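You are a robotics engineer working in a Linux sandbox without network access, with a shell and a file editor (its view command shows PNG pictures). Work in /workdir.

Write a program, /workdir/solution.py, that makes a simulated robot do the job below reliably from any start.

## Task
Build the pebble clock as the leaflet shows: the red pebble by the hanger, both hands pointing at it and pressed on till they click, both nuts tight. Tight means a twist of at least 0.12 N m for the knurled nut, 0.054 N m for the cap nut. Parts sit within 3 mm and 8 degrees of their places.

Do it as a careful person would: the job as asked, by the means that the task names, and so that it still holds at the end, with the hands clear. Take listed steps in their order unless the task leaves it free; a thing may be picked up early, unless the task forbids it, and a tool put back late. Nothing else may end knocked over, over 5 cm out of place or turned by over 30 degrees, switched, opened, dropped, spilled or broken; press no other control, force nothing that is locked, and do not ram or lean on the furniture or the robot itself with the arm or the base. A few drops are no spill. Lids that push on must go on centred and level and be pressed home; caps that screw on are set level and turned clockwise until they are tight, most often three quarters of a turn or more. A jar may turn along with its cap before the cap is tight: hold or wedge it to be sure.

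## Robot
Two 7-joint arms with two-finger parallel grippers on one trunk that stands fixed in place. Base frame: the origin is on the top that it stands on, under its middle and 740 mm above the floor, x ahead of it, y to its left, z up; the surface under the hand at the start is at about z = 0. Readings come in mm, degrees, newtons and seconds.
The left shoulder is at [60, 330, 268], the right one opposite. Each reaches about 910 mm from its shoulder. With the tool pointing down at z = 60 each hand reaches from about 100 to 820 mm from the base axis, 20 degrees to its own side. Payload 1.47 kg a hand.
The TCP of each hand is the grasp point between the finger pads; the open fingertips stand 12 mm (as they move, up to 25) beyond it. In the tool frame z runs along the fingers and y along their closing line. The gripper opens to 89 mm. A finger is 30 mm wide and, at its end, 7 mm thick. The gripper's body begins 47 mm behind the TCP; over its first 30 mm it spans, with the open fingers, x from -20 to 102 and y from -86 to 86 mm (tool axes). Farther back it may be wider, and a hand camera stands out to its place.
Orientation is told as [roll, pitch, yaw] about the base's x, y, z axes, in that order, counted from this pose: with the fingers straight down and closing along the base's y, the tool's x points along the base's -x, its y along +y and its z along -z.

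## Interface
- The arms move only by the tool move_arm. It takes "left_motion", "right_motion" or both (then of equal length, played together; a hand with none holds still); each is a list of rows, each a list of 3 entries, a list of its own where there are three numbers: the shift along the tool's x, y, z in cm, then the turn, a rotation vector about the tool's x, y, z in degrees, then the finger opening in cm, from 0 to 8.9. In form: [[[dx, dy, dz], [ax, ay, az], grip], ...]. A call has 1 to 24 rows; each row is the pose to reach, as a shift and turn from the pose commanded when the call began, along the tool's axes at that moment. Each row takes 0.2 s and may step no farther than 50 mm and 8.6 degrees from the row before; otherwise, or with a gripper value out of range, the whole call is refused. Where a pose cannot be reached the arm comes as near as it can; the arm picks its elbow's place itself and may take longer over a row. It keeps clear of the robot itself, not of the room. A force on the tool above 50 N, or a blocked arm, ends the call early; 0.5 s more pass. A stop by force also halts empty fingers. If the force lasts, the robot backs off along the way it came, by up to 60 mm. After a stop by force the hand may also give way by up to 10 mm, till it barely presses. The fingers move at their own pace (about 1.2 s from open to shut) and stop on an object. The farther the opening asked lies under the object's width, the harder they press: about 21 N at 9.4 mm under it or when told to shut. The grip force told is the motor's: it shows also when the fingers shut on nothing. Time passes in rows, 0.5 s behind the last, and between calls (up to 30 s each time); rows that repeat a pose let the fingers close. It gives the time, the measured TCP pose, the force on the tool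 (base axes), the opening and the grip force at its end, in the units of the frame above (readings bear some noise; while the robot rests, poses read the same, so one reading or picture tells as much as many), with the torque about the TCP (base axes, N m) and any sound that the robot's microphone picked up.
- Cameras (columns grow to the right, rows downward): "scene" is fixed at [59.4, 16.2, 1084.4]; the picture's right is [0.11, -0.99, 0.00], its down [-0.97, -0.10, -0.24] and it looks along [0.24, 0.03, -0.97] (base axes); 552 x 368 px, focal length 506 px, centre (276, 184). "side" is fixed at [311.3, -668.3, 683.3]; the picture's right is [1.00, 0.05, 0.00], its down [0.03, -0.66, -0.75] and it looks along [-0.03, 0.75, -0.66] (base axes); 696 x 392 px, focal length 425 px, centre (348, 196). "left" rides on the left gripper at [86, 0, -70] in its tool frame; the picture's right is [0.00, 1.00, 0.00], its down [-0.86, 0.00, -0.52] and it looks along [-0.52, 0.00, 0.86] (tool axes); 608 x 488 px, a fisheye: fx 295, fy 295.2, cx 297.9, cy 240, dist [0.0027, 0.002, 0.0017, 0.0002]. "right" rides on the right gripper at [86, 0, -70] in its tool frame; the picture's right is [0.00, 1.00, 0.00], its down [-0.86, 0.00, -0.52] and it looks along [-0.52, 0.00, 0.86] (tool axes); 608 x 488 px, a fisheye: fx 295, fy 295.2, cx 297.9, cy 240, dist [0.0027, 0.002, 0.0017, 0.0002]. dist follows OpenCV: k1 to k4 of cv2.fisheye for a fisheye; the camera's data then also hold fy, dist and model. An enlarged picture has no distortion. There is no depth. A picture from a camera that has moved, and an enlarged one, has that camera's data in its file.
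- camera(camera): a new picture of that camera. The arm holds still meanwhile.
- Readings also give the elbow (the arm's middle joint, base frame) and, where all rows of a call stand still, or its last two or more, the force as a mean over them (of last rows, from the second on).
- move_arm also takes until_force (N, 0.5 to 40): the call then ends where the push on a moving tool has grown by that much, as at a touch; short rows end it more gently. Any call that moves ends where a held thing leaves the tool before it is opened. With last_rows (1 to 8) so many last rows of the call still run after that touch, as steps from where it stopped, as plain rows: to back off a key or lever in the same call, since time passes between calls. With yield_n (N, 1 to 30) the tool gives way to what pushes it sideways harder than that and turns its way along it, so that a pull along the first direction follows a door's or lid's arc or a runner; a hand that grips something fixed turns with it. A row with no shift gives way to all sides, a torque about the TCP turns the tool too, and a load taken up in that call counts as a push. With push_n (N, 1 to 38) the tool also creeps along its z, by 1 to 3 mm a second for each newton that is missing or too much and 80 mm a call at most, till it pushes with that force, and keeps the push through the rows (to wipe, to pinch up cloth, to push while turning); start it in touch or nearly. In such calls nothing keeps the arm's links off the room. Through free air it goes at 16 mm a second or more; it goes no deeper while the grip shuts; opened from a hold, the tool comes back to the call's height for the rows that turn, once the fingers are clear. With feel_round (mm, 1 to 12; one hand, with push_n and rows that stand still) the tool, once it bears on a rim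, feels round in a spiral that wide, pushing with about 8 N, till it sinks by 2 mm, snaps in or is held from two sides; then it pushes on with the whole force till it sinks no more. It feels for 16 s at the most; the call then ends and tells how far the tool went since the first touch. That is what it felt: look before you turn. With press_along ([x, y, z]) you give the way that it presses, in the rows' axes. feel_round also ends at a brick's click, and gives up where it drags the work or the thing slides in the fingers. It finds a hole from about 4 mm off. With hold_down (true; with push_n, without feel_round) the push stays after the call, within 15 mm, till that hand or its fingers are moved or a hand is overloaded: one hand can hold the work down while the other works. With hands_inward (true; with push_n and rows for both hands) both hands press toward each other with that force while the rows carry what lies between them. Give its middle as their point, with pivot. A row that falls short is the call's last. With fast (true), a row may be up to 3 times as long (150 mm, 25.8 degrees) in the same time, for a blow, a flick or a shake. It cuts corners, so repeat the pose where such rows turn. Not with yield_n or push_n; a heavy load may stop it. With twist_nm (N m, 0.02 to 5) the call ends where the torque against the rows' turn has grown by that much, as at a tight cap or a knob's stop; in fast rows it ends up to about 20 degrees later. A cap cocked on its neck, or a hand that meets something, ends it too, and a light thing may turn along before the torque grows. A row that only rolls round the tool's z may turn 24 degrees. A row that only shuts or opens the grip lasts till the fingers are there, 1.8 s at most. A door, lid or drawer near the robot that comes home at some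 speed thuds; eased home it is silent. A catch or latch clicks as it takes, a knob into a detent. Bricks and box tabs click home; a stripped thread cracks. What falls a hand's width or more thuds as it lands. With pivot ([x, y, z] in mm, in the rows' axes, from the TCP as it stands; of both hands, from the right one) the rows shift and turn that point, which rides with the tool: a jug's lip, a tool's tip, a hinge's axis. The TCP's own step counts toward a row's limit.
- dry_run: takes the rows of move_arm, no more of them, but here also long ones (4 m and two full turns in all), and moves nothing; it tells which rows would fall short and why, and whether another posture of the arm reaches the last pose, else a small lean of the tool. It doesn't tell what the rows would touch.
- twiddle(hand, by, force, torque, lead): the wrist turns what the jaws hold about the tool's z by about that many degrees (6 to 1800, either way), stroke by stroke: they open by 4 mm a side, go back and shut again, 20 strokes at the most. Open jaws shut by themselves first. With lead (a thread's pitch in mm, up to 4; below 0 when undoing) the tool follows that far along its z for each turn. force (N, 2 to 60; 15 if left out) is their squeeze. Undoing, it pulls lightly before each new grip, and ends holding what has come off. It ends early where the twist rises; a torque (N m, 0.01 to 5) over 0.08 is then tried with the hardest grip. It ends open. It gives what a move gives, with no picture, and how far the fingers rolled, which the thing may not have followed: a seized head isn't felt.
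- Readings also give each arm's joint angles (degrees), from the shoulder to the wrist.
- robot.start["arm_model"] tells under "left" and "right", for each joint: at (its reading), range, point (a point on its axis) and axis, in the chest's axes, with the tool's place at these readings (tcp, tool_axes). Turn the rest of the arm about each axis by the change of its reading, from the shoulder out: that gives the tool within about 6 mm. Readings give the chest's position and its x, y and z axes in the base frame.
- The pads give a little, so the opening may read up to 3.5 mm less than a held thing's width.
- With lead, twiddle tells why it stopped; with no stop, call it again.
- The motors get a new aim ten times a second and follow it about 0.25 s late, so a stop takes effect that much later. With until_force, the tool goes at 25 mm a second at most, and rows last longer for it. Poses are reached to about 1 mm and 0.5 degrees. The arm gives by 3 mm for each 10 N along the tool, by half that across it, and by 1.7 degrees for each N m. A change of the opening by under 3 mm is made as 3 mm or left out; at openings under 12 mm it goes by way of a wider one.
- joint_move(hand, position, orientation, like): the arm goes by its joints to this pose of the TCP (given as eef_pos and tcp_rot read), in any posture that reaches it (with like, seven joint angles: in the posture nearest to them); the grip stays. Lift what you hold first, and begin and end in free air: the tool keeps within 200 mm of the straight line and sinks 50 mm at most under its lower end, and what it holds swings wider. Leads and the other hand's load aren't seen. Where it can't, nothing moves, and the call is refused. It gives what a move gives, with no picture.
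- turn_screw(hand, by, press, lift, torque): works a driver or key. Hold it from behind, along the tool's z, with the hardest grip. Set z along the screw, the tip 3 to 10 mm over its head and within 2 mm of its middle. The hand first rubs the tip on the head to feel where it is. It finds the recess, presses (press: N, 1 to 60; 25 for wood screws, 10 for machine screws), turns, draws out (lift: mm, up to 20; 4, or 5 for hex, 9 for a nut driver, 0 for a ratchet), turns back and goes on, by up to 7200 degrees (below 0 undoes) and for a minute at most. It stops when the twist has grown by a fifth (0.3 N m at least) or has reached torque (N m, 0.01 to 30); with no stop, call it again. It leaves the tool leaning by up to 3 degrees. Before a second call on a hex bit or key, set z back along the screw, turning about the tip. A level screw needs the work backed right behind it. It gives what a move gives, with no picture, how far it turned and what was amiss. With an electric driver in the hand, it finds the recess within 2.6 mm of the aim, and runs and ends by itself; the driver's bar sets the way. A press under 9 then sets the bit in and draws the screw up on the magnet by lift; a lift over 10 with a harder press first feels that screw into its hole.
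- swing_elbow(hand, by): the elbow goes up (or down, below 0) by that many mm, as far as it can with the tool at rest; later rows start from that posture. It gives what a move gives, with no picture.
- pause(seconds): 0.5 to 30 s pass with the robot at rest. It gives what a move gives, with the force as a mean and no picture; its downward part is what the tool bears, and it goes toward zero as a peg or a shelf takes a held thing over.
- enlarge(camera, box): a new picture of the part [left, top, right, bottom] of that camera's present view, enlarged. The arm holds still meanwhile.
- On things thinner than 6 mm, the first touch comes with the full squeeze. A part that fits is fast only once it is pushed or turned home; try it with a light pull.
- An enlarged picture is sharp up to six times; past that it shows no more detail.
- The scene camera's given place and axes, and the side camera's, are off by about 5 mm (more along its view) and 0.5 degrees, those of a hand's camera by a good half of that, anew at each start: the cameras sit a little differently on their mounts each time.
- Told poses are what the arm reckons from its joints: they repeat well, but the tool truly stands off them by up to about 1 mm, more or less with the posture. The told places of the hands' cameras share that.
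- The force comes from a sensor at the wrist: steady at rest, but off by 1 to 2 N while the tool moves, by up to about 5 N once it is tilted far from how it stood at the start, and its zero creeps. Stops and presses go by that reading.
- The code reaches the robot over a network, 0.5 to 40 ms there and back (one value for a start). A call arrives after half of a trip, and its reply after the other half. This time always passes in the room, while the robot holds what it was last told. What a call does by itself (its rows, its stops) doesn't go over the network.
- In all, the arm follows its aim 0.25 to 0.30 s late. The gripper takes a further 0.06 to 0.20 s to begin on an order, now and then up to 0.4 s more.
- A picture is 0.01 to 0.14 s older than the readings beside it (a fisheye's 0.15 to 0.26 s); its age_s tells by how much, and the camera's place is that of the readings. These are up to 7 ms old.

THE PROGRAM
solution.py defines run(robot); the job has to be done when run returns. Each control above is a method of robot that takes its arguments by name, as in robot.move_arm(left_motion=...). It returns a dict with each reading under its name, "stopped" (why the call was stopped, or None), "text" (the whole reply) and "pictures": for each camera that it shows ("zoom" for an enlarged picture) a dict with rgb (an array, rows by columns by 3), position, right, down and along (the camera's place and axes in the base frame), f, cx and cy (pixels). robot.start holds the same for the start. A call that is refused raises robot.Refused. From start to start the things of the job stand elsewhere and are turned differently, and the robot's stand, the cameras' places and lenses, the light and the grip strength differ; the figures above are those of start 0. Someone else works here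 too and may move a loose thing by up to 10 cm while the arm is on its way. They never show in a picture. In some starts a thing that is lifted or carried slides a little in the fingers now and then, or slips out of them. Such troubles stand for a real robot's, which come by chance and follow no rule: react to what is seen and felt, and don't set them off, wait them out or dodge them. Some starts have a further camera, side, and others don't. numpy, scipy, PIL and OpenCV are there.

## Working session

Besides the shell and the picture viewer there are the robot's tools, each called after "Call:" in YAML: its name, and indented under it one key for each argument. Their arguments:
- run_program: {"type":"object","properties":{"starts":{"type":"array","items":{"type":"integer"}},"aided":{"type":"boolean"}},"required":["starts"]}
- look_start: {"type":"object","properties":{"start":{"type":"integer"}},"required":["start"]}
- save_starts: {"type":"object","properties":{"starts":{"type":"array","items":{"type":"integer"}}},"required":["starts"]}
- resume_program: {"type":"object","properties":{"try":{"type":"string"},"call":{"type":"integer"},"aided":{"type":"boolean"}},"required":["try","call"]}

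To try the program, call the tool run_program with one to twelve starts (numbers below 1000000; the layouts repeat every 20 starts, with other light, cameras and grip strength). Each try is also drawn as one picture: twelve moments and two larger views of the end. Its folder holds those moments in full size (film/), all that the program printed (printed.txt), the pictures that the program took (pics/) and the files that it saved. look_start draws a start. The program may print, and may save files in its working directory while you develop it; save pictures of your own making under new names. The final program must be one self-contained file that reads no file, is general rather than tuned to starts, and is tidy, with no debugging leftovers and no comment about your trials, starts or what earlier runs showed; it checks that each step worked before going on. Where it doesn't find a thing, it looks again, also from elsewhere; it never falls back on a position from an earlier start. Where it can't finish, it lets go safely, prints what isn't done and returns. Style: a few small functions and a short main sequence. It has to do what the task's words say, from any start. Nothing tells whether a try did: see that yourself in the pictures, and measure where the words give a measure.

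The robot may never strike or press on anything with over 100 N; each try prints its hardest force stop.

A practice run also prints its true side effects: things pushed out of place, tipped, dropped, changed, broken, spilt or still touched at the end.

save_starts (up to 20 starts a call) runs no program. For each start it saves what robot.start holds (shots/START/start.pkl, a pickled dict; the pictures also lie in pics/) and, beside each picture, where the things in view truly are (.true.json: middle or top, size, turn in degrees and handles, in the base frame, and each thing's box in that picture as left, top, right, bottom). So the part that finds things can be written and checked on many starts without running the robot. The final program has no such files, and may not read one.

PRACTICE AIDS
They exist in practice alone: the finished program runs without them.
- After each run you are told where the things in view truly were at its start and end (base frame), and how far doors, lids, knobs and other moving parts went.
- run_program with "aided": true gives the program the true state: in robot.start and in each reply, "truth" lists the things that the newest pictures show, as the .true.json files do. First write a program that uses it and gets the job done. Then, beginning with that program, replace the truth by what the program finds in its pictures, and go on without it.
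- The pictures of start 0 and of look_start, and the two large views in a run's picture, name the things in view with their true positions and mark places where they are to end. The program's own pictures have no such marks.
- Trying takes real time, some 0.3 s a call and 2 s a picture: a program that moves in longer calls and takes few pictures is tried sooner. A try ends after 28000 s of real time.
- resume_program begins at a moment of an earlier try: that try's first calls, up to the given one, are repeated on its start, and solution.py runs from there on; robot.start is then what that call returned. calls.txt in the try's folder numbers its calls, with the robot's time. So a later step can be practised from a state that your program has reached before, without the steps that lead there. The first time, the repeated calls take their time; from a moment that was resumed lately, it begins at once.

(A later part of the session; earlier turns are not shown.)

```bash
cd /workdir && ls && wc -l src/*.py && cat src/e_arm.py
```

```text
base.py
cal.py
col.py
dev.py
e1.py
e10.py
e11.py
e12.py
e13.py
e14.py
e15.py
e16.py
e17.py
e18.py
e19.py
e2.py
e20.py
e21.py
e22.py
e23.py
e24.py
e25.py
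e26.py
e27.py
e28.py
e29.py
e3.py
e30.py
e31.py
e32.py
e33.py
e34.py
e4.py
e5.py
e6.py
e7.py
e8.py
e9.py
ed.py
exp1.py
exp2.py
fn.sh
gs.py
lg.sh
lib.py
m1.py
m2.py
m3.py
mk.sh
mont.py
off.py
p1.py
p2.py
pics
radii.pkl
runs
shape.py
shape2.py
shape_black.pkl
shape_grey.pkl
shape_red.pkl
shots
solution.py
solution_047.py
src
src_036
src_039
src_042
src_044
src_045
src_046
src_047
st.py
start0
t1.py
t10.py
t11.py
t12.py
t13.py
t14.py
t15.py
t16.py
t17.py
t18.py
t19.py
t2.py
t20.py
t21.py
t22.py
t3.py
t30.py
t31.py
t32.py
t33.py
t34.py
t35.py
t36.py
t37.py
t38.py
t39.py
t4.py
t40.py
t41.py
t42.py
t43.py
t44.py
t45.py
t46.py
t47.py
t48.py
t5.py
t6.py
t7.py
t8.py
t9.py
tr.py
v
v1.py
x1.py
x2.py
x3.py
   98 src/a_base.py
  132 src/b_kit.py
  240 src/c_see.py
  244 src/d_table.py
  252 src/e_arm.py
  194 src/f_plan.py
  479 src/g_job.py
 1639 total


# ---------------------------------------------------------------- the arms

class Space:
    """Tells how closely the hand and its camera's rays pass the things in a height map."""

    def __init__(self, heights):
        self.grown = functools.cache(lambda margin: cv2.dilate(heights, disc(2 * margin + 1)))

    def room(self, points, *margins):
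        """How high the points stand over the things, these being widened by each margin."""
        uv = cells(points)
        return [(points[..., 2] - lookup(self.grown(margin), uv)).min(-1) for margin in margins]

    def crowding(self, places, R, hand):
        """A cost for each place of the TCP: nothing with room all round, infinite in touch."""
        fingers, body = (np.float32(places)[..., None, :] + np.float32(points @ R.T) for points in hand)
        touch, close, near = self.room(fingers, 1, 3, 6)
        body_touch, body_near = self.room(body, 6, 12)
        cost = 14 * (close < 1) + 4 * (near < 1) + 3 * (touch < 1.6) + 10 * (body_near < 10)
        return np.where((touch < 1) | (body_touch < 4), np.inf, cost)

    def obstruction(self, target, way):
        """A cost for what stands before and behind a part that is seen from this direction."""
        steps = np.arange(-16, 200, 4.)
        rays = target + circle(11, 5, 8)[:, None] + steps[:, None] * way
        blocked = rays[..., 2] < lookup(self.grown(1), cells(rays))
        behind = blocked & (steps < 0) & (rays[..., 2] > target[2] - 3)
        return 70 * (blocked & (steps > 8)).any(1).mean() + 15 * behind.any(1).mean()


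class Arm:
    def __init__(self, robot, readings, name):
        self.robot, self.readings, self.name = robot, readings, name
        self.mount, self.bias, self.white = np.zeros(6), np.zeros(3), np.full(3, 200.)
        self.opening, self.parked, self.clicks = min(self.gap(), OPEN), False, 0
        self.other = self.plan = None
        self.side, self.lens = (1 if name == 'left' else -1), robot.start['pictures'][name]
        model, chest = robot.start['arm_model'][name], np.array(robot.start['chest position'])
        self.zero, self.limits = np.array(model['at']), np.array(model['range'])
        self.points, self.axes = model['point'] + chest, unit(model['axis'])
        self.tcp, self.tool_axes = model['tcp'] + chest, np.array(model['tool_axes']).T
        self.shoulder = self.points[0] * [1, 1, 0]

    def call(self, control, **arguments):
        reply = getattr(self.robot, control)(**arguments)
        self.readings.update(reply)
        self.clicks += 'snap' in reply['text']
        if 'left the tool' in (reply['stopped'] or ''):
            raise Trouble('the part slipped out of the fingers')
        return reply

    def read(self, key):
        return np.array(self.readings[f'{self.name}_{key}'], float)

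    def pose(self):
        return self.read('eef_pos') + self.bias, Rotation.from_euler('xyz', self.read('tcp_rot'), degrees=True).as_matrix() @ DOWN

    def gap(self):
        return float(self.read('finger_gap'))

    def holds(self):
        return self.read('grip_force') > 5 and self.gap() > self.opening + 1.5

    def solids(self):
        p, R = self.pose()
        return [grid(*box) @ R.T + p for box in gripper_boxes(self.gap())]

    def forward(self, joints):
        """The tool's pose, and the joints' points and axes."""
        R, shift, points, axes = np.eye(3), np.zeros(3), [], []
        for point, axis, turn in zip(self.points, self.axes, joints - self.zero):
            points.append(R @ point + shift)
            axes.append(R @ axis)
            R = R @ rot(axis * turn)
            shift = points[-1] - R @ point
        return R @ self.tcp + shift, R @ self.tool_axes, np.array(points), np.array(axes)

    def balls(self, joints):
        """The middles of balls, 100 mm across, that cover the forearm, the wrist and the hand."""
        p, R, points, _ = self.forward(joints)
        hand = np.array([[0, 0, -15], [0, 0, -85], [62, 0, -82], [0, 0, -170], [0, 0, -240]]) @ R.T + p
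        return np.vstack([np.linspace(points[3], points[4], 7), hand])

    def clearance(self, joints):
        """How well the arm keeps off the scene camera's pole and the other arm's shoulder."""
        balls = self.balls(joints)[:, :2]
        return min(dist(balls, [-10, 0]).min() - 100, dist(balls, [80, -310 * self.side]).min() - 178)

    def facing(self, p):
        """The easy posture turned towards a point."""
        return np.array([heading(p - self.shoulder) * self.axes[0, 2], 0, 0, 110, 0, 70, 0])

    def neutral(self, p):
        """The tool's yaw over a point with the last joint in the middle of its range."""
        return heading(self.forward(self.facing(p))[1][:, 1]) - 90

    def solve(self, p, R, joints=None):
        """Joint angles that reach the pose, near the given ones or else with the elbow up; or None."""
        if joints is None:
            joints = self.facing(p)
            _, S, _, axes = self.forward(joints)
            joints[6] = wrap(heading(R[:, 1]) - heading(S[:, 1])) * np.sign(axes[6, 2])
        weights = np.array([1, 1, .05, 1, 1, 1, 1])
        for _ in range(25):
            tcp, S, points, axes = self.forward(joints)
            error = np.r_[p - tcp, cv2.Rodrigues(R @ S.T)[0][:, 0] * 200]
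            if np.linalg.norm(error) < .5:
                return joints
            J = np.r_[np.cross(axes, tcp - points).T, axes.T * 200]
            step = np.degrees(weights * (J.T @ np.linalg.solve(J * weights @ J.T + 30 * np.eye(6), error)))
            joints = np.clip(joints + step / max(1, abs(step).max() / 25), *(self.limits + [4, -4]).T)
        return None

    def strain(self, p, R, haste=0):
        """A cost for a pose: for joints near their ends, a long reach, or nearness to the stand."""
        joints = self.solve(p, R)
        if joints is None or self.clearance(joints) < 0:
            return np.inf
        over = np.r_[abs(joints[[2, 4, 6]]) - [25, 90, 140], joints[3] - 164, 45 - joints[3], 7 - joints[5] / 2]
        place = (dist(p[:2], self.shoulder[:2]) - 520) / 15, (170 - np.hypot(*p[:2])) / 4
        return np.maximum(np.r_[over, place, haste * abs(joints - self.read('joint angles')).max()], 0).sum()

    def rows(self, rows, **options):
        motion = [[(shift / 10).tolist(), turn.tolist(), self.opening / 10] for shift, turn in rows]
        return self.call('move_arm', **{self.name + '_motion': motion}, **options)

    def stay(self, count, **options):
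        return self.rows([(np.zeros(3), np.zeros(3))] * count, **options)

    def grip(self, opening):
        self.opening = float(opening)
        self.stay(1)

    def push(self, force, **options):
        """Presses straight down with this force."""
        return self.stay(5, push_n=force, press_along=(-UP @ self.pose()[1]).tolist(), **options)

    def move(self, *poses, rest=0, step=45, **options):
        """Goes through the poses along straight lines; tells why it stopped early, if it did."""
        steps, self.parked = [], False
        for (p0, R0), (p1, R1) in zip((self.pose(), *poses), poses):
            turn = rotvec(R0.T @ R1)
            count = int(np.ceil(max(dist(p0, p1) / step, np.linalg.norm(turn) / 7.8) - .01))
            steps += [(p0 + (p1 - p0) * k / count, R0 @ rot(turn * k / count)) for k in range(1, count + 1)]
        steps = (steps or [poses[-1]]) + [poses[-1]] * rest
        for first in range(0, len(steps), 22):
            p0, R0 = self.pose()
            rows = [((p - p0) @ R0, rotvec(R0.T @ R)) for p, R in steps[first:first + 22]]
            stopped = self.rows(rows, **options)['stopped']
            if stopped or dist(self.pose()[0], steps[first + len(rows) - 1][0]) > 25:
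                return stopped or 'out of reach'
        return None

    def reach(self, *poses):
        if self.move(*poses, rest=2):
            raise Trouble(f'the {self.name} arm did not get where it should')

    def touch(self, p, R, force=2.5):
        """Goes slowly towards a pose, and tells whether it met something on the way."""
        return bool(self.move((p, R), rest=1, step=1.2, until_force=force))

    def approach(self, p, R, complaint):
        """Goes down to a pose where nothing should be in the way."""
        if self.move((p, R), rest=1, until_force=4) and self.pose()[0][2] > p[2] + 1:
            raise Trouble(complaint)

    def align(self, p, R):
        """Goes to a nearby pose as exactly as the arm can."""
        for _ in range(4):
            self.reach((p, R))
            now, S = self.pose()
            if dist(now[:2], p[:2]) < .3 and np.linalg.norm(rotvec(S.T @ R)) < .4:
                break

    def route(self, p, R, space, hand):
        """The shortest free way to a pose: up and inwards, a swing of the joints, then outwards and down."""
        (p0, R0), now, then = self.pose(), self.read('joint angles'), self.solve(p, R)
        theirs = self.other.balls(self.other.read('joint angles'))

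        def room(joints):
            return min(self.clearance(joints), dist(self.balls(joints)[:, None], theirs).min() - 120)

        def ways():
            for share, height in grid((0, .25, .5, 1), (0, 120, 145, 175, 215, 260, 320, 400, 480)):
                over = np.maximum([p0, p], [-np.inf, -np.inf, height])
                inner = over + share * ([310, 260 * self.side, 0] - over) * [1, 1, 0]
                yield (dist([p0, p], over) + dist(over, inner)).sum(), (over, inner)

        def checked(over, inner):
            keys = [now, self.solve(over[0], R0, now), self.solve(inner[0], R0, now),
                    self.solve(inner[1], R, then), self.solve(over[1], R, then), then]
            if any(joints is None or joints[3] < 25 for joints in keys[1:]):
                return
            legs = [np.linspace(a, b, int(abs(b - a).max() / 3) + 2) for a, b in zip(keys, keys[1:])]
            poses = [self.forward(joints)[:2] for joints in legs[2]]
            poses += [(q, S) for a, b, S in zip(over, inner, (R0, R)) for q in np.linspace(a, b, int(dist(a, b) / 15))]
            points = np.vstack([hand @ S.T + q for q, S in poses])
            near, wide = space.room(points, 6, 18)
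            if near > 3 and points[:, 2].min() > FLOOR - 12:
                closer = min(0, room(now), room(then)) - min(map(room, np.vstack(legs)[::2]))
                if closer < 8:
                    yield 300 * (wide < 10), (over, inner, keys[3])

        return None if then is None else cheapest(ways(), checked)[1]

    def swing(self, p, R, joints, splits=3):
        """Goes to a pose by the joints; a swing that the arm refuses is made in halves."""
        turn = Rotation.from_matrix(R @ DOWN).as_euler('xyz', degrees=True)
        try:
            stopped = self.call('joint_move', hand=self.name, position=(p - self.bias).tolist(),
                                orientation=turn.tolist(), like=joints.tolist())['stopped']
        except self.robot.Refused:
            if not splits:
                raise
            half = (self.read('joint angles') + joints) / 2
            self.swing(*self.forward(half)[:2], half, splits - 1)
            return self.swing(p, R, joints, splits - 1)
        if stopped:
            raise Trouble(f'the {self.name} arm met something')

    def travel(self, p, R, space, load=()):
        """Goes to a pose through free air, round or over whatever stands between, and comes to rest."""
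        hand = np.vstack([*gripper_points(*[round(max(self.opening, self.gap()))] * 2), *load])
        route, (p0, R0), self.parked = self.route(p, R, space, hand), self.pose(), False
        if route is None:
            raise Trouble(f'the {self.name} arm has no free way')
        over, inner, joints = route
        if dist(p0, inner[0]) > 1 or (not self.holds() and abs(self.gap() - self.opening) > 3):
            self.reach((over[0], R0), (inner[0], R0))
        self.swing(inner[1], R, joints)
        if dist(p, inner[1]) > 1:
            self.reach((over[1], R), (p, R))
        else:
            self.call('pause', seconds=.6)

    def above(self, p, R, load=()):
        """The place over a pose from which the fingers go down to it, flat side first."""
        way = unit(UP - R[2, 1] * R[:, 1])
        lowest = p[2] + (np.vstack([*gripper_points(30, 30), *load]) @ R[2]).min()
        return p + way * max(FLOOR + 2 - lowest, 25) / way[2]

    def look(self, point, radius):
        """An enlarged view of the ball of this radius round a point."""
        p, R = self.pose()
        x, y, z = ((point - p) @ R - CAMERA) @ rot([0, -31, 0]) @ spin(90)
        middle = np.array([self.lens['cx'], self.lens['cy']]) + self.lens['f'] * np.arctan2(np.hypot(x, y), z) * unit([x, y])
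        half = min(self.lens['f'] * radius / np.linalg.norm([x, y, z]), 240)
        middle = np.clip(middle, half, np.array(self.lens['rgb'].shape[1::-1]) - half)
        box = [int(edge) for edge in (*(middle - half), *(middle + half))]
        return View(self.call('enlarge', camera=self.name, box=box)['pictures']['zoom'], self)
```

```bash
cd /workdir && cat fn.sh && . ./fn.sh; RUN=051 W=220 f 82 'no free way' 25 3 60
```

```text
f () 
{ 
    grep -m${5:-1} -B$3 -A$4 "$2" runs/${RUN:-042}_start$1/log.txt | grep -v "^--\|state" | sed -E "s/^ *[0-9]+ +[0-9]+ +//; s/'until_force'/uf/; s/'push_n'/pn/; s/'feel_round'/fr/; s/, / /g; s/-0\.0/0/g; s/\.0([] ,)])/\1/g" | cut -c1-${W:-200};
    echo
}
pl () { for r in runs/$1_start*; do echo ${r#runs/} $(grep "PLAN\|Looking" $r/log.txt | sed -E 's/.*PLAN none.*/NONE/; s/.*PLAN (...).*\] t([0-9]+) h.*-> (None)?.*/\1\2\3/; s/Looking.*/!/; s/None/R/' | tr '\n' ' ' | cut -c1-260); done; }
#215 l 8 {uf: 2} [219.1 31.7 93.6] [0 0 149] F [0.8 0.4 0.2] g20.3/27 [z71 t1 y90] STOP5 touch
gauge [0.5 -0.3 0.8]
#217 l 2 {uf: 4} [223.7 38.1 96.4] [0 0 149] F [0.3 0.1 -0.3] g20.3/27 [z73 t1 y90]
#222 l 22 {uf: 2.5} [222.7 37.3 70.4] [0 0 149] F [0.3 0.6 -0.2] g20.0/27 [z47 t1 y88]
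#223 l 9 {uf: 2.5} [222.5 37.4 68.6] [0 0 149] F [0.6 0.7 0.2] g19.5/26 [z46 t0 y80] STOP3 touch
#224 l 5 {pn: 4} [222.5 37.4 68.6] [0 0 149] F [0 2.1 2.7] g19.5/25 [z46 t0 y80]
#225 l 0 {'by': 540} [222.8 37.3 66.6] [-1 0 -31] F [0.9 0 -0.3] g30.7/0 [z44 t0 y-99] fingers rolled: 540 strokes: 4
#227 l 0 {'by': 540} [222.6 37.4 59.8] [0 0 -31] F [0.7 0.3 -0.6] g29.6/0 [z42 t0 y82] fingers rolled: 540 strokes: 4
#232 l 0 {'by': 540} [223.5 36.8 59.7] [0 0 -32] F [0.8 0.1 -0.1] g29.6/0 [z40 t0 y-99] fingers rolled: 540 strokes: 4
#235 l 0 {'by': 540} [223.6 37 60.7] [0 0 14] F [0.7 0.1 -0.2] g29.6/0 [z38 t0 y80] fingers rolled: 502 strokes: 5 stopped: the twist at the wrist rose to the torque asked for
dial [223.2 37.5 0] 8.3 ('true' [222.6 36] 8)
inspect #239 knurle [223.2 37.5 38] t0 h0 n 66 sc 0.77 fill 0.93 OK ('d' [0 0 0.5] [0 0 5]) | true d[0.2 1.5 0.5] t0 y80.0
FITTED knurle [223.2 37.5 38.5] t0 h5 1
PLAN hour h [199.9 -122.5 7.7] t90 h178 l yaw -2 lean 0 roll 0 off 0 depth -2 w 9 hold -2 -> None [451 362 31] yaw -152 tip 45 t45 short 0 cost [inf 42.6] 2.3s
inspect #243 hour h [199.9 -122.5 7.7] t90 h178 n 128 sc 0.79 fill 0.98 OK ('d' [0.8 0.3 0] [0 0 0]) | true d[0.4 1.4 0.4] t90 y-2.0
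#248 l 3 {uf: 4} [200.4 -122.2 34.6] [0 0 -3] F [0.8 0.4 0.1] g17.6/0 [z6 t90 y-2]
#249 l 1 {} [200.5 -122.1 34.7] [0 0 -3] F [0.9 0.6 0.5] g9.1/28 [z6 t90 y-7]
#250 l 3 {uf: 6} [200.5 -122.5 108.4] [0 0 -3] F [1.1 0.2 -0.2] g9.1/28 [z80 t90 y-7]
route l [200 -122 108] [416 430 107] [[255 69 120] [363 345 120]]
#254 l 3 {uf: 3} [450.1 360.7 31] [45 0 -152] F [-1.7 1.5 1.6] g9.1/28 [z11 t45 y-69]
#255 l 8 {uf: 1.5} [451.2 362.5 27.8] [45 0 -152] F [-1.8 2.1 2.2] g9.1/28 [z8 t46 y-69] STOP6 touch
#256 l 1 {} [451.3 362.5 27.7] [45 0 -153] F [-1.7 1.8 1.5] g13.6/0 [z7 t36 y-69]
#258 l 1 {} [442.5 378.2 29.9] [45 0 -152] F [-1.6 1.6 1.4] g17.6/0 [z5 t0 y-67]
route l [406 447 106] [461 410 115] None
Looking again: the left arm has no free way
route l [406 447 106] [225 186 330] None
Looking again: the left arm has no free way
route l [406 447 106] [193 110 330] None
Looking again: the left arm has no free way
route l [406 447 106] [258 86 330] None
Looking again: the left arm has no free way
route l [406 447 106] [268 171 330] None
Looking again: the left arm has no free way
route l [406 447 106] [201 154 330] None
Looking again: the left arm has no free way
route l [406 447 106] [213 86 330] None
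Looking again: the left arm has no free way
route l [406 447 106] [275 127 330] None
Looking again: the left arm has no free way
route l [406 447 106] [241 186 330] None
Looking again: the left arm has no free way
route l [406 447 106] [260 560 300] None
While clearing the hands: the left arm has no free way
Not done: red pebble grey pebble grey pebble black pebble grey pebble grey pebble black pebble grey pebble grey pebble black pebble grey pebble grey pebble hour hand minute hand cap nut
end
```

```bash
cd /workdir && cat src/a_base.py src/b_kit.py src/f_plan.py
```

```text
"""Builds the pebble clock. Lengths are in mm, angles in degrees, all in the base frame."""
import functools
import heapq
import itertools
from types import SimpleNamespace

import cv2
import numpy as np
from scipy.linalg import block_diag
from scipy.ndimage import gaussian_filter1d
from scipy.optimize import least_squares
from scipy.spatial.transform import Rotation

UP = np.array([0., 0., 1.])
DOWN = np.diag([-1., 1., -1.])
CAMERA = np.array([86.5, 0., -70.])     # the hand camera in the tool frame
TIP = 24.8                              # fingertips beyond the TCP at small openings
OPEN = 89.
FLOOR = 72.                             # the hands and their loads travel above this height


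class Trouble(Exception):
    """A step did not go as planned; looking again and retrying may help."""


SETBACKS = (Trouble, ValueError, IndexError, cv2.error)     # the others come of pictures that show too little


# ---------------------------------------------------------------- geometry

def unit(v):
    v = np.asarray(v, float)
    return v / np.maximum(np.linalg.norm(v, axis=-1, keepdims=True), 1e-9)


def dist(a, b):
    return np.linalg.norm(np.subtract(a, b), axis=-1)


def rot(vector):
    return cv2.Rodrigues(np.radians(np.asarray(vector, float)))[0]


def rotvec(R):
    return Rotation.from_matrix(R).as_rotvec(degrees=True)


def spin(angle):
    return rot(UP * angle)


def tool(yaw, lean=0):
    """A tool orientation; a lean above 0 lifts the camera's side."""
    return spin(yaw) @ rot([0, lean, 0]) @ DOWN


def upright(R):
    """The nearest orientation with its z axis straight up."""
    return rot(unit(np.cross(R[:, 2], UP) + [1e-7, 0, 0]) * angle(R[:, 2], UP)) @ R


def heading(v):
    return np.degrees(np.arctan2(v[1], v[0]))


def angle(a, b):
    return np.degrees(np.arccos(np.clip((unit(a) * unit(b)).sum(-1), -1, 1)))


def wrap(a):
    return (a + 180) % 360 - 180


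def grid(*axes):
    return np.array(list(itertools.product(*axes)), float)


def circle(radius, z, n=24):
    a = np.arange(n) * 2 * np.pi / n
    return np.c_[radius * np.cos(a), radius * np.sin(a), np.full(n, z)]


def cheapest(options, *stages, limit=np.inf):
    """Best-first search over (cost, option) pairs; each stage refines an option at added cost."""
    order, heap = itertools.count(), []

    def push(base, stage, pairs):
        for cost, option in pairs:
            if base + cost < limit:
                heapq.heappush(heap, (base + cost, next(order), stage, option))

    push(0, 0, options)
    while heap:
        cost, _, stage, option = heapq.heappop(heap)
        if stage == len(stages):
            return cost, option
        push(cost, stage + 1, stages[stage](*option))
    return np.inf, None

# ---------------------------------------------------------------- the kit

FACE, FRAME, INNER, OUTER, RING = 34., 42., 99., 120., 68.   # the dial's heights and half widths
SHAFT, WALL = 66.5, 285.
FLAT = 22.5     # a hub sits firmly in the fingers at this angle to the blade, and every 45 degrees on

# The stones' radii in tenths of a mm, along a spiral of 160 directions from top to peg.
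RED_STONE = """
    100 99 102 103 98 106 103 104 107 100 111 109 101 112 106 114 112 101 118 114 106 116 110
    123 117 100 124 115 118 114 105 130 119 105 123 118 128 117 101 130 116 117 118 110 137 124
    104 127 118 130 115 102 134 120 117 123 120 138 121 103 123 117 130 116 108 139 128 116 122
    124 134 116 104 124 123 129 120 119 141 125 112 118 124 130 115 111 131 132 128 120 129 134
    120 113 120 131 126 117 121 140 134 126 119 133 124 118 118 129 139 126 116 127 131 127 125
    122 136 120 116 121 135 137 127 117 126 122 121 123 127 135 121 116 120 127 126 123 120 124
    118 116 117 118 118 113 113 113 111 110 108 107 105 104 103 101 100 98 97 96 95 94"""
BLACK_STONE = """
    90 93 91 93 95 91 97 96 95 99 94 102 101 95 104 101 102 104 97 108 107 102 109 104 110 108
    102 109 110 110 111 107 113 110 111 114 111 113 111 113 112 109 115 112 113 120 111 119 114
    112 116 109 121 119 107 120 116 113 119 112 126 119 110 118 109 119 128 111 123 120 116 117
    109 128 128 110 121 111 118 122 115 127 128 117 115 107 128 135 115 123 116 122 115 111 130
    141 121 116 108 127 126 119 124 126 127 112 108 130 143 124 119 114 124 117 114 123 136 129
    113 110 124 131 120 119 124 122 114 113 122 133 124 117 118 119 123 116 118 123 119 116 115
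    117 117 114 113 114 112 110 108 107 105 104 103 101 100 98 97 96 95 94"""
GREY_STONE = """
    72 72 75 73 74 76 73 77 74 76 80 75 78 77 76 83 78 80 82 77 83 78 81 89 81 84 81 80 91 82 86
    90 83 86 79 85 99 87 85 86 86 92 83 88 97 89 85 83 90 104 88 87 90 93 88 85 92 103 90 86 88
    99 100 90 93 96 96 87 91 102 112 89 90 93 106 96 93 102 104 93 91 96 114 114 91 99 101 102
    96 99 115 116 93 98 102 112 109 98 114 112 99 103 105 123 125 96 111 112 106 110 105 126 127
    100 114 109 117 123 105 124 120 105 115 109 128 132 108 122 112 115 120 113 126 126 113 118
    111 122 121 117 118 116 114 113 111 113 112 110 108 107 105 104 103 101 100 98 97 96 95 94"""


def cylinder(radius, low, high):
    return np.vstack([circle(radius, z) for z in (low, (low + high) / 2, high)])


def pebble(radii):
    k = np.arange(160) + .5
    z, a = 1 - k / 80, k * np.pi * (3 - 5 ** .5)
    spiral = np.c_[np.sqrt(1 - z * z)[:, None] * np.c_[np.cos(a), np.sin(a)], z]
    return [spiral * np.array(radii.split(), float)[:, None] / 10, cylinder(3, -14, -9), cylinder(3, -19, -14)]


def clock_hand(length, widest, half):
    xs = np.r_[np.linspace(6, widest, int(widest / 7))[:-1], np.linspace(widest, length, 3)]
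    cuts = [grid([x], (-y, y), (-4.5, -2.8)) for x, y in zip(xs, np.interp(xs, (4, widest, length), (2.9, half, 0)))]
    return [cylinder(7.5, -4.5, 4.5)] + [np.vstack(ends) for ends in zip(cuts, cuts[1:])]


# Each part is a list of convex pieces. The first is gripped; z is up and x along the blade.
SHAPES = {
    'red pebble': pebble(RED_STONE),
    'black pebble': pebble(BLACK_STONE),
    'grey pebble': pebble(GREY_STONE),
    'hour hand': clock_hand(38.3, 23.5, 5.4),
    'minute hand': clock_hand(54.3, 34, 4.1),
    'knurled nut': [cylinder(10.1, -4.3, 4.3)],
    'cap nut': [np.vstack([cylinder(6.9, -4.6, 5), circle(6.2, 6.8), circle(3, 7.8)])],
}
PEG = -1        # the piece by which a lying pebble can be taken
COLOURS = {'red pebble': 'red', 'black pebble': 'dark', 'grey pebble': 'dark', 'hour hand': 'dark',
           'minute hand': 'red', 'knurled nut': 'brass', 'cap nut': 'brass'}

# How parts of a kind go on. seat: height of the part's origin when it is home; entry: how far above
# that it first meets its hole or the shaft; home: how far above that it slides freely; reach: how
# far below the origin the fingers may go; slack: how far above its seat it may be let go.
PEBBLE = SimpleNamespace(seat=43., entry=10., home=6., reach=7.3, slack=5.)
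FITS = {
    'knurled nut': SimpleNamespace(seat=38., entry=32.5, home=10., reach=2., slack=0, pitch=1.25, torque=.2),
    'red pebble': PEBBLE, 'black pebble': PEBBLE, 'grey pebble': PEBBLE,
    'hour hand': SimpleNamespace(seat=47.5, entry=23.5, home=3.5, reach=3.3, slack=0),
    'minute hand': SimpleNamespace(seat=57.3, entry=13.7, home=3.5, reach=3.3, slack=0),
    'cap nut': SimpleNamespace(seat=66.5, entry=4.7, home=6., reach=1.6, slack=0, pitch=.7, torque=.09),
}
MARKS = ['red pebble'] + ['grey pebble' if hour % 3 else 'black pebble' for hour in range(1, 12)]
HOLES = circle(RING, 0, 12) * [1, -1, 1]

# The leaflet's steps, each a list of seats: a kind of part and its place in the dial's frame.
STEPS = [[('knurled nut', 0., 0.)], [(kind, x, y) for kind, (x, y, _) in zip(MARKS, HOLES)],
         [('hour hand', 0., 0.)], [('minute hand', 0., 0.)], [('cap nut', 0., 0.)]]


class Part:
    def __init__(self, kind, p, R):
        self.kind, self.p, self.R = kind, np.array(p, float), R

    def pieces(self):
        return [piece @ self.R.T + self.p for piece in SHAPES[self.kind]]

    def visible(self):
        """Its pieces that have its colour, in its own frame."""
        return SHAPES[self.kind][:1 if 'pebble' in self.kind else None]

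    def points(self):
        return np.vstack(self.pieces())

    def tilt(self):
        return angle(self.R[:, 2], UP)

    def moved(self, p, R):
        """This part as seen from outside a frame at (p, R) in which it is now given."""
        return Part(self.kind, p + R @ self.p, R @ self.R)

    def within(self, p, R):
        return self.moved(-R.T @ p, R.T)


def gripper_boxes(gap):
    """Boxes (x, y and z limits in the tool frame) around the two fingers and the rest of the hand."""
    g = gap / 2
    tip = TIP - max(0, gap - 40) ** 2 / 190
    fingers = [box for s in (-1, 1) for box in (
        ((-15.5, 15.5), (s * g, s * (g + 7)), (tip - 40, tip)),
        ((-9, 9), (s * g, s * (g + 13.5)), (tip - 45, tip - 9)))]
    body = [((-14, 14), (-g - 30, g + 30), (-50, tip - 45)), ((-20, 20), (-g - 50, g + 50), (-75, -38)),
            ((-40, 40), (-52, 52), (-130, -53)), ((38, 103), (-22, 22), (-105, -60)),
            ((-62, -30), (-28, 28), (-125, -78)), ((-50, 50), (-50, 50), (-290, -130))]
    return fingers + body


def surface(box, step):
    points = grid(*(np.linspace(a, b, int(abs(b - a) / step) + 2) for a, b in box))
    return points[(points[..., None] == np.array(box)).any((1, 2))]


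@functools.cache
def gripper_points(shut, opened):
    """Points on the fingers as they move between two openings, and on the rest of the hand."""
    boxes = gripper_boxes(opened)
    fingers = np.vstack([surface(box, 5) for box in boxes[:4] + gripper_boxes(shut)[0:4:2]])
    return fingers, np.vstack([surface(box, 16) for box in boxes[4:]])


# ---------------------------------------------------------------- planning a move

LEANS = (-35, -28, -20, -10, 0, 10, 20, 30, 38, 46, 54)
GRIPS = grid((0, -3.5, 3.5, -7, 7, -9, 9, -10.7, 10.7, -12.5, 12.5),     # across the pads
             (0, 1.2, 2, 3.2, 4.3, 5.4, 6.3, 7.2))                       # and into them
YAWS = np.arange(0, 360, 15.)


def closing_lines(part, round_piece):
    """Nearly level directions in which the fingers can close on the part."""
    axis = part.R[:, 2]
    lines = np.array([spin(yaw)[:, 0] for yaw in heading(np.cross(UP, axis) + [0, 1e-6, 0]) + YAWS])
    if 'hand' in part.kind:
        lines = np.array([part.R @ spin(FLAT + yaw)[:, 0] for yaw in YAWS])
    elif round_piece:
        lines -= np.outer(lines @ axis, axis)
    return [unit(y) for y in lines if np.linalg.norm(y) > .8 and abs(unit(y)[2]) < .5]


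def grasps(part, space, piece=0, faces=False):
    """For each way of holding the tool: its places round a piece of the part, and their costs.

    A flat part on its edge can also be taken by the upper half of its faces."""
    axis, body = part.R[:, 2], part.pieces()[piece] + 4 * faces * UP
    middle = body.mean(0) if piece == PEG or faces else part.p
    for y in (axis, -axis) if faces else closing_lines(part, piece == PEG or part.kind.endswith('nut')):
        down = unit(y * y[2] - UP)
        level = np.c_[np.cross(y, down), y, down]
        coaxial = np.clip(np.degrees(np.arctan2(-axis @ level[:, 0], -axis @ down)), LEANS[0], LEANS[-1])
        for lean in {*LEANS, round(coaxial)}:
            R = level @ rot([0, lean, 0])
            local = (body - middle) @ R
            low, high = local[:, 1].min(), local[:, 1].max()
            contacts = np.array([local[abs(local[:, 1] - side) < .4].mean(0) for side in (low, high)])
            hold = np.min([np.minimum(15 - abs(GRIPS[:, 0] + x), GRIPS[:, 1] - z) for x, _, z in contacts], 0)
            places = middle - np.c_[GRIPS[:, 0], np.full(len(GRIPS), -(low + high) / 2), TIP - GRIPS[:, 1]] @ R.T
            grasp = SimpleNamespace(R=R, lean=lean, piece=piece, faces=faces, width=high - low,
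                                    opening=round(high - low + 9))
            grasp.hand = gripper_points(round(grasp.width), grasp.opening)
            costs = (space.crowding(places, R, grasp.hand) + np.where(hold > -.5, 45 * np.exp(-hold / 2.2), np.inf)
                     + dist(*contacts[:, ::2]) + abs(lean) / 8 + 40 * abs(y[2]) + abs(GRIPS[:, 0]) / 5)
            if piece == PEG:
                fingers = (places - part.p)[:, None] + grasp.hand[0] @ R.T
                costs[((fingers @ axis > -10.6) & (dist(fingers, 0) < 16)).any(1)] = np.inf
            if np.isfinite(costs).any():
                yield grasp, places, costs


def seat_goals(table, seats, part, grasp):
    """How a part that is held this way can go onto one of the seats."""
    R, fit = upright(part.R), FITS[part.kind]
    askew = angle(grasp.R[:, 2], -part.R[:, 2])
    if part.kind.endswith('nut'):
        costs = np.where((askew < 3) & (GRIPS[:, 0] == 0), 0, np.inf)
    elif 'hand' in part.kind:
        costs = askew * .6 + 60 * (round(heading(grasp.R[:, 1] @ part.R) - FLAT) % 45 > 0)
    else:
        costs = askew * .2
    yaws = [table.dial.yaw - heading(R[:, 0])] if 'hand' in part.kind else YAWS
    places = np.array([table.dial.seat(*seat) for seat in seats])
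    if askew < 60:
        yield costs, SimpleNamespace(R=R, places=places, yaws=yaws, reach=fit.reach, slack=fit.slack, seats=seats)


def rest_goals(spots, part, grasp):
    """How it can be laid on a free spot, so that it is easier to take from there.

    A part that is held by its faces is set on its rim, tipped so far that it falls flat."""
    y = grasp.R[:, 1]
    rolls = (-45, 45) if grasp.faces else ()
    for lean, roll in [(lean, 0) for lean in {*LEANS, grasp.lean}] + [(grasp.lean, roll) for roll in rolls]:
        R = rot(unit(np.cross(y, UP)) * roll) @ rot(y * (lean - grasp.lean)) @ part.R
        height, tilt = -(np.vstack(SHAPES[part.kind]) @ R[2]).min(), angle(R[:, 2], UP)
        cost = min(5 * tilt, max(115 - tilt, 0) / 2) if 'pebble' in part.kind else tilt / 3 + 2 * max(tilt - 52, 0)
        height, slack = (height + 3.5, 0) if roll else (height + .3, 6)
        yield cost + (abs(lean) + abs(roll)) / 8, SimpleNamespace(
            R=R, places=spots + UP * height, yaws=YAWS, reach=height - 1.9, slack=slack, seats=None)


def offer_goals(dial, side, part, grasp):
    """How the hand of one side, lying level, can hold a pebble out by its peg for the other hand."""
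    for sign, height in ((1, 150), (-1, 195)):
        R = tool(90 * side * sign, 89 * sign) @ grasp.R.T @ part.R
        places = np.array([[x, dial.p[1] - 40 * side, height] for x in (290, 340)])
        if R[2, 2] > .6:
            yield angle(R[:, 2], UP) / 3, SimpleNamespace(R=R, places=places, yaws=range(-45, 46, 15),
                                                          reach=np.inf, slack=0, seats=None)


def free_spots(heights, near):
    """A few places on the bare table with room all round."""
    room = cv2.distanceTransform(np.uint8(heights == 0), cv2.DIST_L2, 5)
    spots, chosen = grid(range(130, 560, 15), range(-525, 530, 15), [0]), []
    reach = dist(abs(spots), [60, 330, 0])
    costs = np.maximum(85 - lookup(room, cells(spots)), 0) * 8 + np.maximum(340 - reach, 0) * 2 + dist(spots, near) / 2
    for spot in spots[np.argsort(costs)[:250]]:
        if len(chosen) < 5 and all(dist(spot, other) > 70 for other in chosen):
            chosen.append(spot)
    return np.array(chosen)


def plan_move(arms, part, choices, goals, space, noise):
    """The best arm, grasp and tool pose for bringing the part to one of its goals."""
    def options():
        for grasp, places, costs in choices:
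            for extra, goal in goals(part, grasp):
                turn = goal.R @ part.R.T
                below = -(grasp.hand[0] @ (turn @ grasp.R)[2]).min() - (places - part.p) @ turn[2]
                short = np.maximum(below - goal.reach, 0)
                total = np.where(short < goal.slack + .05, costs + extra + 3 * short, np.inf)
                k = total.argmin()
                yield total[k] + noise(), (grasp, places[k], goal, short[k])

    def access(arm, p, R, grasp):
        over = arm.above(p, R)
        return arm.strain(p, R) + arm.strain(over, R) / 2 + space.crowding(over, R, grasp.hand)

    def with_arm(grasp, p, goal, short):
        for arm in arms:
            yield access(arm, p, grasp.R, grasp) + 4 * arm.parked + noise(), (arm, grasp, p, goal, short)

    def with_place(arm, grasp, p, goal, short):
        for yaw in goal.yaws:
            turn = spin(yaw) @ goal.R @ part.R.T
            R, places = turn @ grasp.R, goal.places + UP * short + turn @ (p - part.p)
            for k, cost in enumerate(space.crowding(places + UP, R, grasp.hand)):
                yield cost + abs(wrap(yaw)) / 40 + noise(), (SimpleNamespace(
                    arm=arm, part=part, grasp=grasp, pick=p, place=places[k], R=R, short=short,
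                    seat=goal.seats and goal.seats[k]),)

    def reachable(plan):
        yield access(plan.arm, plan.place, plan.R, plan.grasp), plan

    return cheapest(options(), with_arm, with_place, reachable, limit=250)


def plan_part(arms, table, part, seats, noise, others=()):
    """Straight onto a seat where that is safe; else into the other hand, or to a free spot, lying better."""
    heights, around = table.heights(but=part), Space(table.heights(but=part, more=[*part.pieces()[1:], *others]))
    space, choices = Space(heights), list(grasps(part, around))
    if part.kind.endswith(('hand', 'knurled nut')) and abs(part.R[2, 2]) < .4:
        choices += grasps(part, space, faces=True)
    plans = [plan_move(arms, part, choices, functools.partial(seat_goals, table, seats), space, noise)]
    if plans[0][0] > 55 and 'pebble' in part.kind and part.tilt() > 70:
        pegs = list(grasps(part, space, PEG))
        plans += [plan_move([arm], part, pegs, functools.partial(offer_goals, table.dial, arm.side), space, noise)
                  for arm in arms]
    if min(cost for cost, _ in plans) > 70:
        goals = functools.partial(rest_goals, free_spots(raise_to(heights.copy(), part.pieces()), part.p))
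        cost, plan = plan_move(arms, part, choices, goals, space, noise)
        plans.append((cost + 40 + 30 * (len(plans) > 1), plan))
    return min(plans, key=lambda plan: plan[0])[1]


def plan_rest(table, plan, noise):
    """A tool pose for laying down a part that is in the fingers already."""
    heights, grasp = table.heights(), [(plan.grasp, plan.pick[None], np.zeros(1))]
    goals = functools.partial(rest_goals, free_spots(heights, plan.arm.pose()[0]))
    rest = plan_move([plan.arm], plan.part, grasp, goals, Space(heights), noise)[1]
    return (rest.place, rest.R) if rest else (plan.pick, plan.grasp.R)


def way_out(dial, part):
    """The shortest shift that frees a part which lies partly under the dial."""
    over = morph(fill(SIZE, [cells(s) for s in (dial.body(), *dial.solids())]), cv2.MORPH_DILATE, 7)
    for shift in np.vstack([circle(radius, 0) for radius in range(0, 40, 3)]):
        if part.p[2] < FACE and not lookup(over, cells(part.points() + shift)).any():
            return shift
    return np.zeros(3)


def viewpoint(arm, space, target, views, noise):
    """A tool pose from which the camera sees the target freely and from a new side."""
    (p0, R0), hand = arm.pose(), gripper_points(OPEN, OPEN)

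    def ways():
        for azimuth, elevation in grid(range(0, 360, 30), (45, 60, 78)):
            way = spin(azimuth) @ rot([0, -elevation, 0])[:, 0]
            alike = sum(max(55 - angle(way, view.p - target), 0) for view in views)
            yield space.obstruction(target, way) + 2 * alike + elevation / 10 + noise(), (azimuth, way)

    def poses(azimuth, way):
        for turn, lean, distance in grid((-40, 0, 40), (-20, 0), (200, 260)):
            R = tool(azimuth + 180 + turn, lean)
            p = target + way * distance - R @ CAMERA
            if angle(hand[0] - CAMERA, -way @ R).min() > 13:
                yield (distance - 200 - lean) / 5 + dist(p, p0) / 50, (p, R)

    def checked(p, R):
        yield space.crowding(p - 8 * UP, R, hand) + arm.strain(p, R, haste=.08), (p, R)

    return cheapest(ways(), poses, checked)[1]
```

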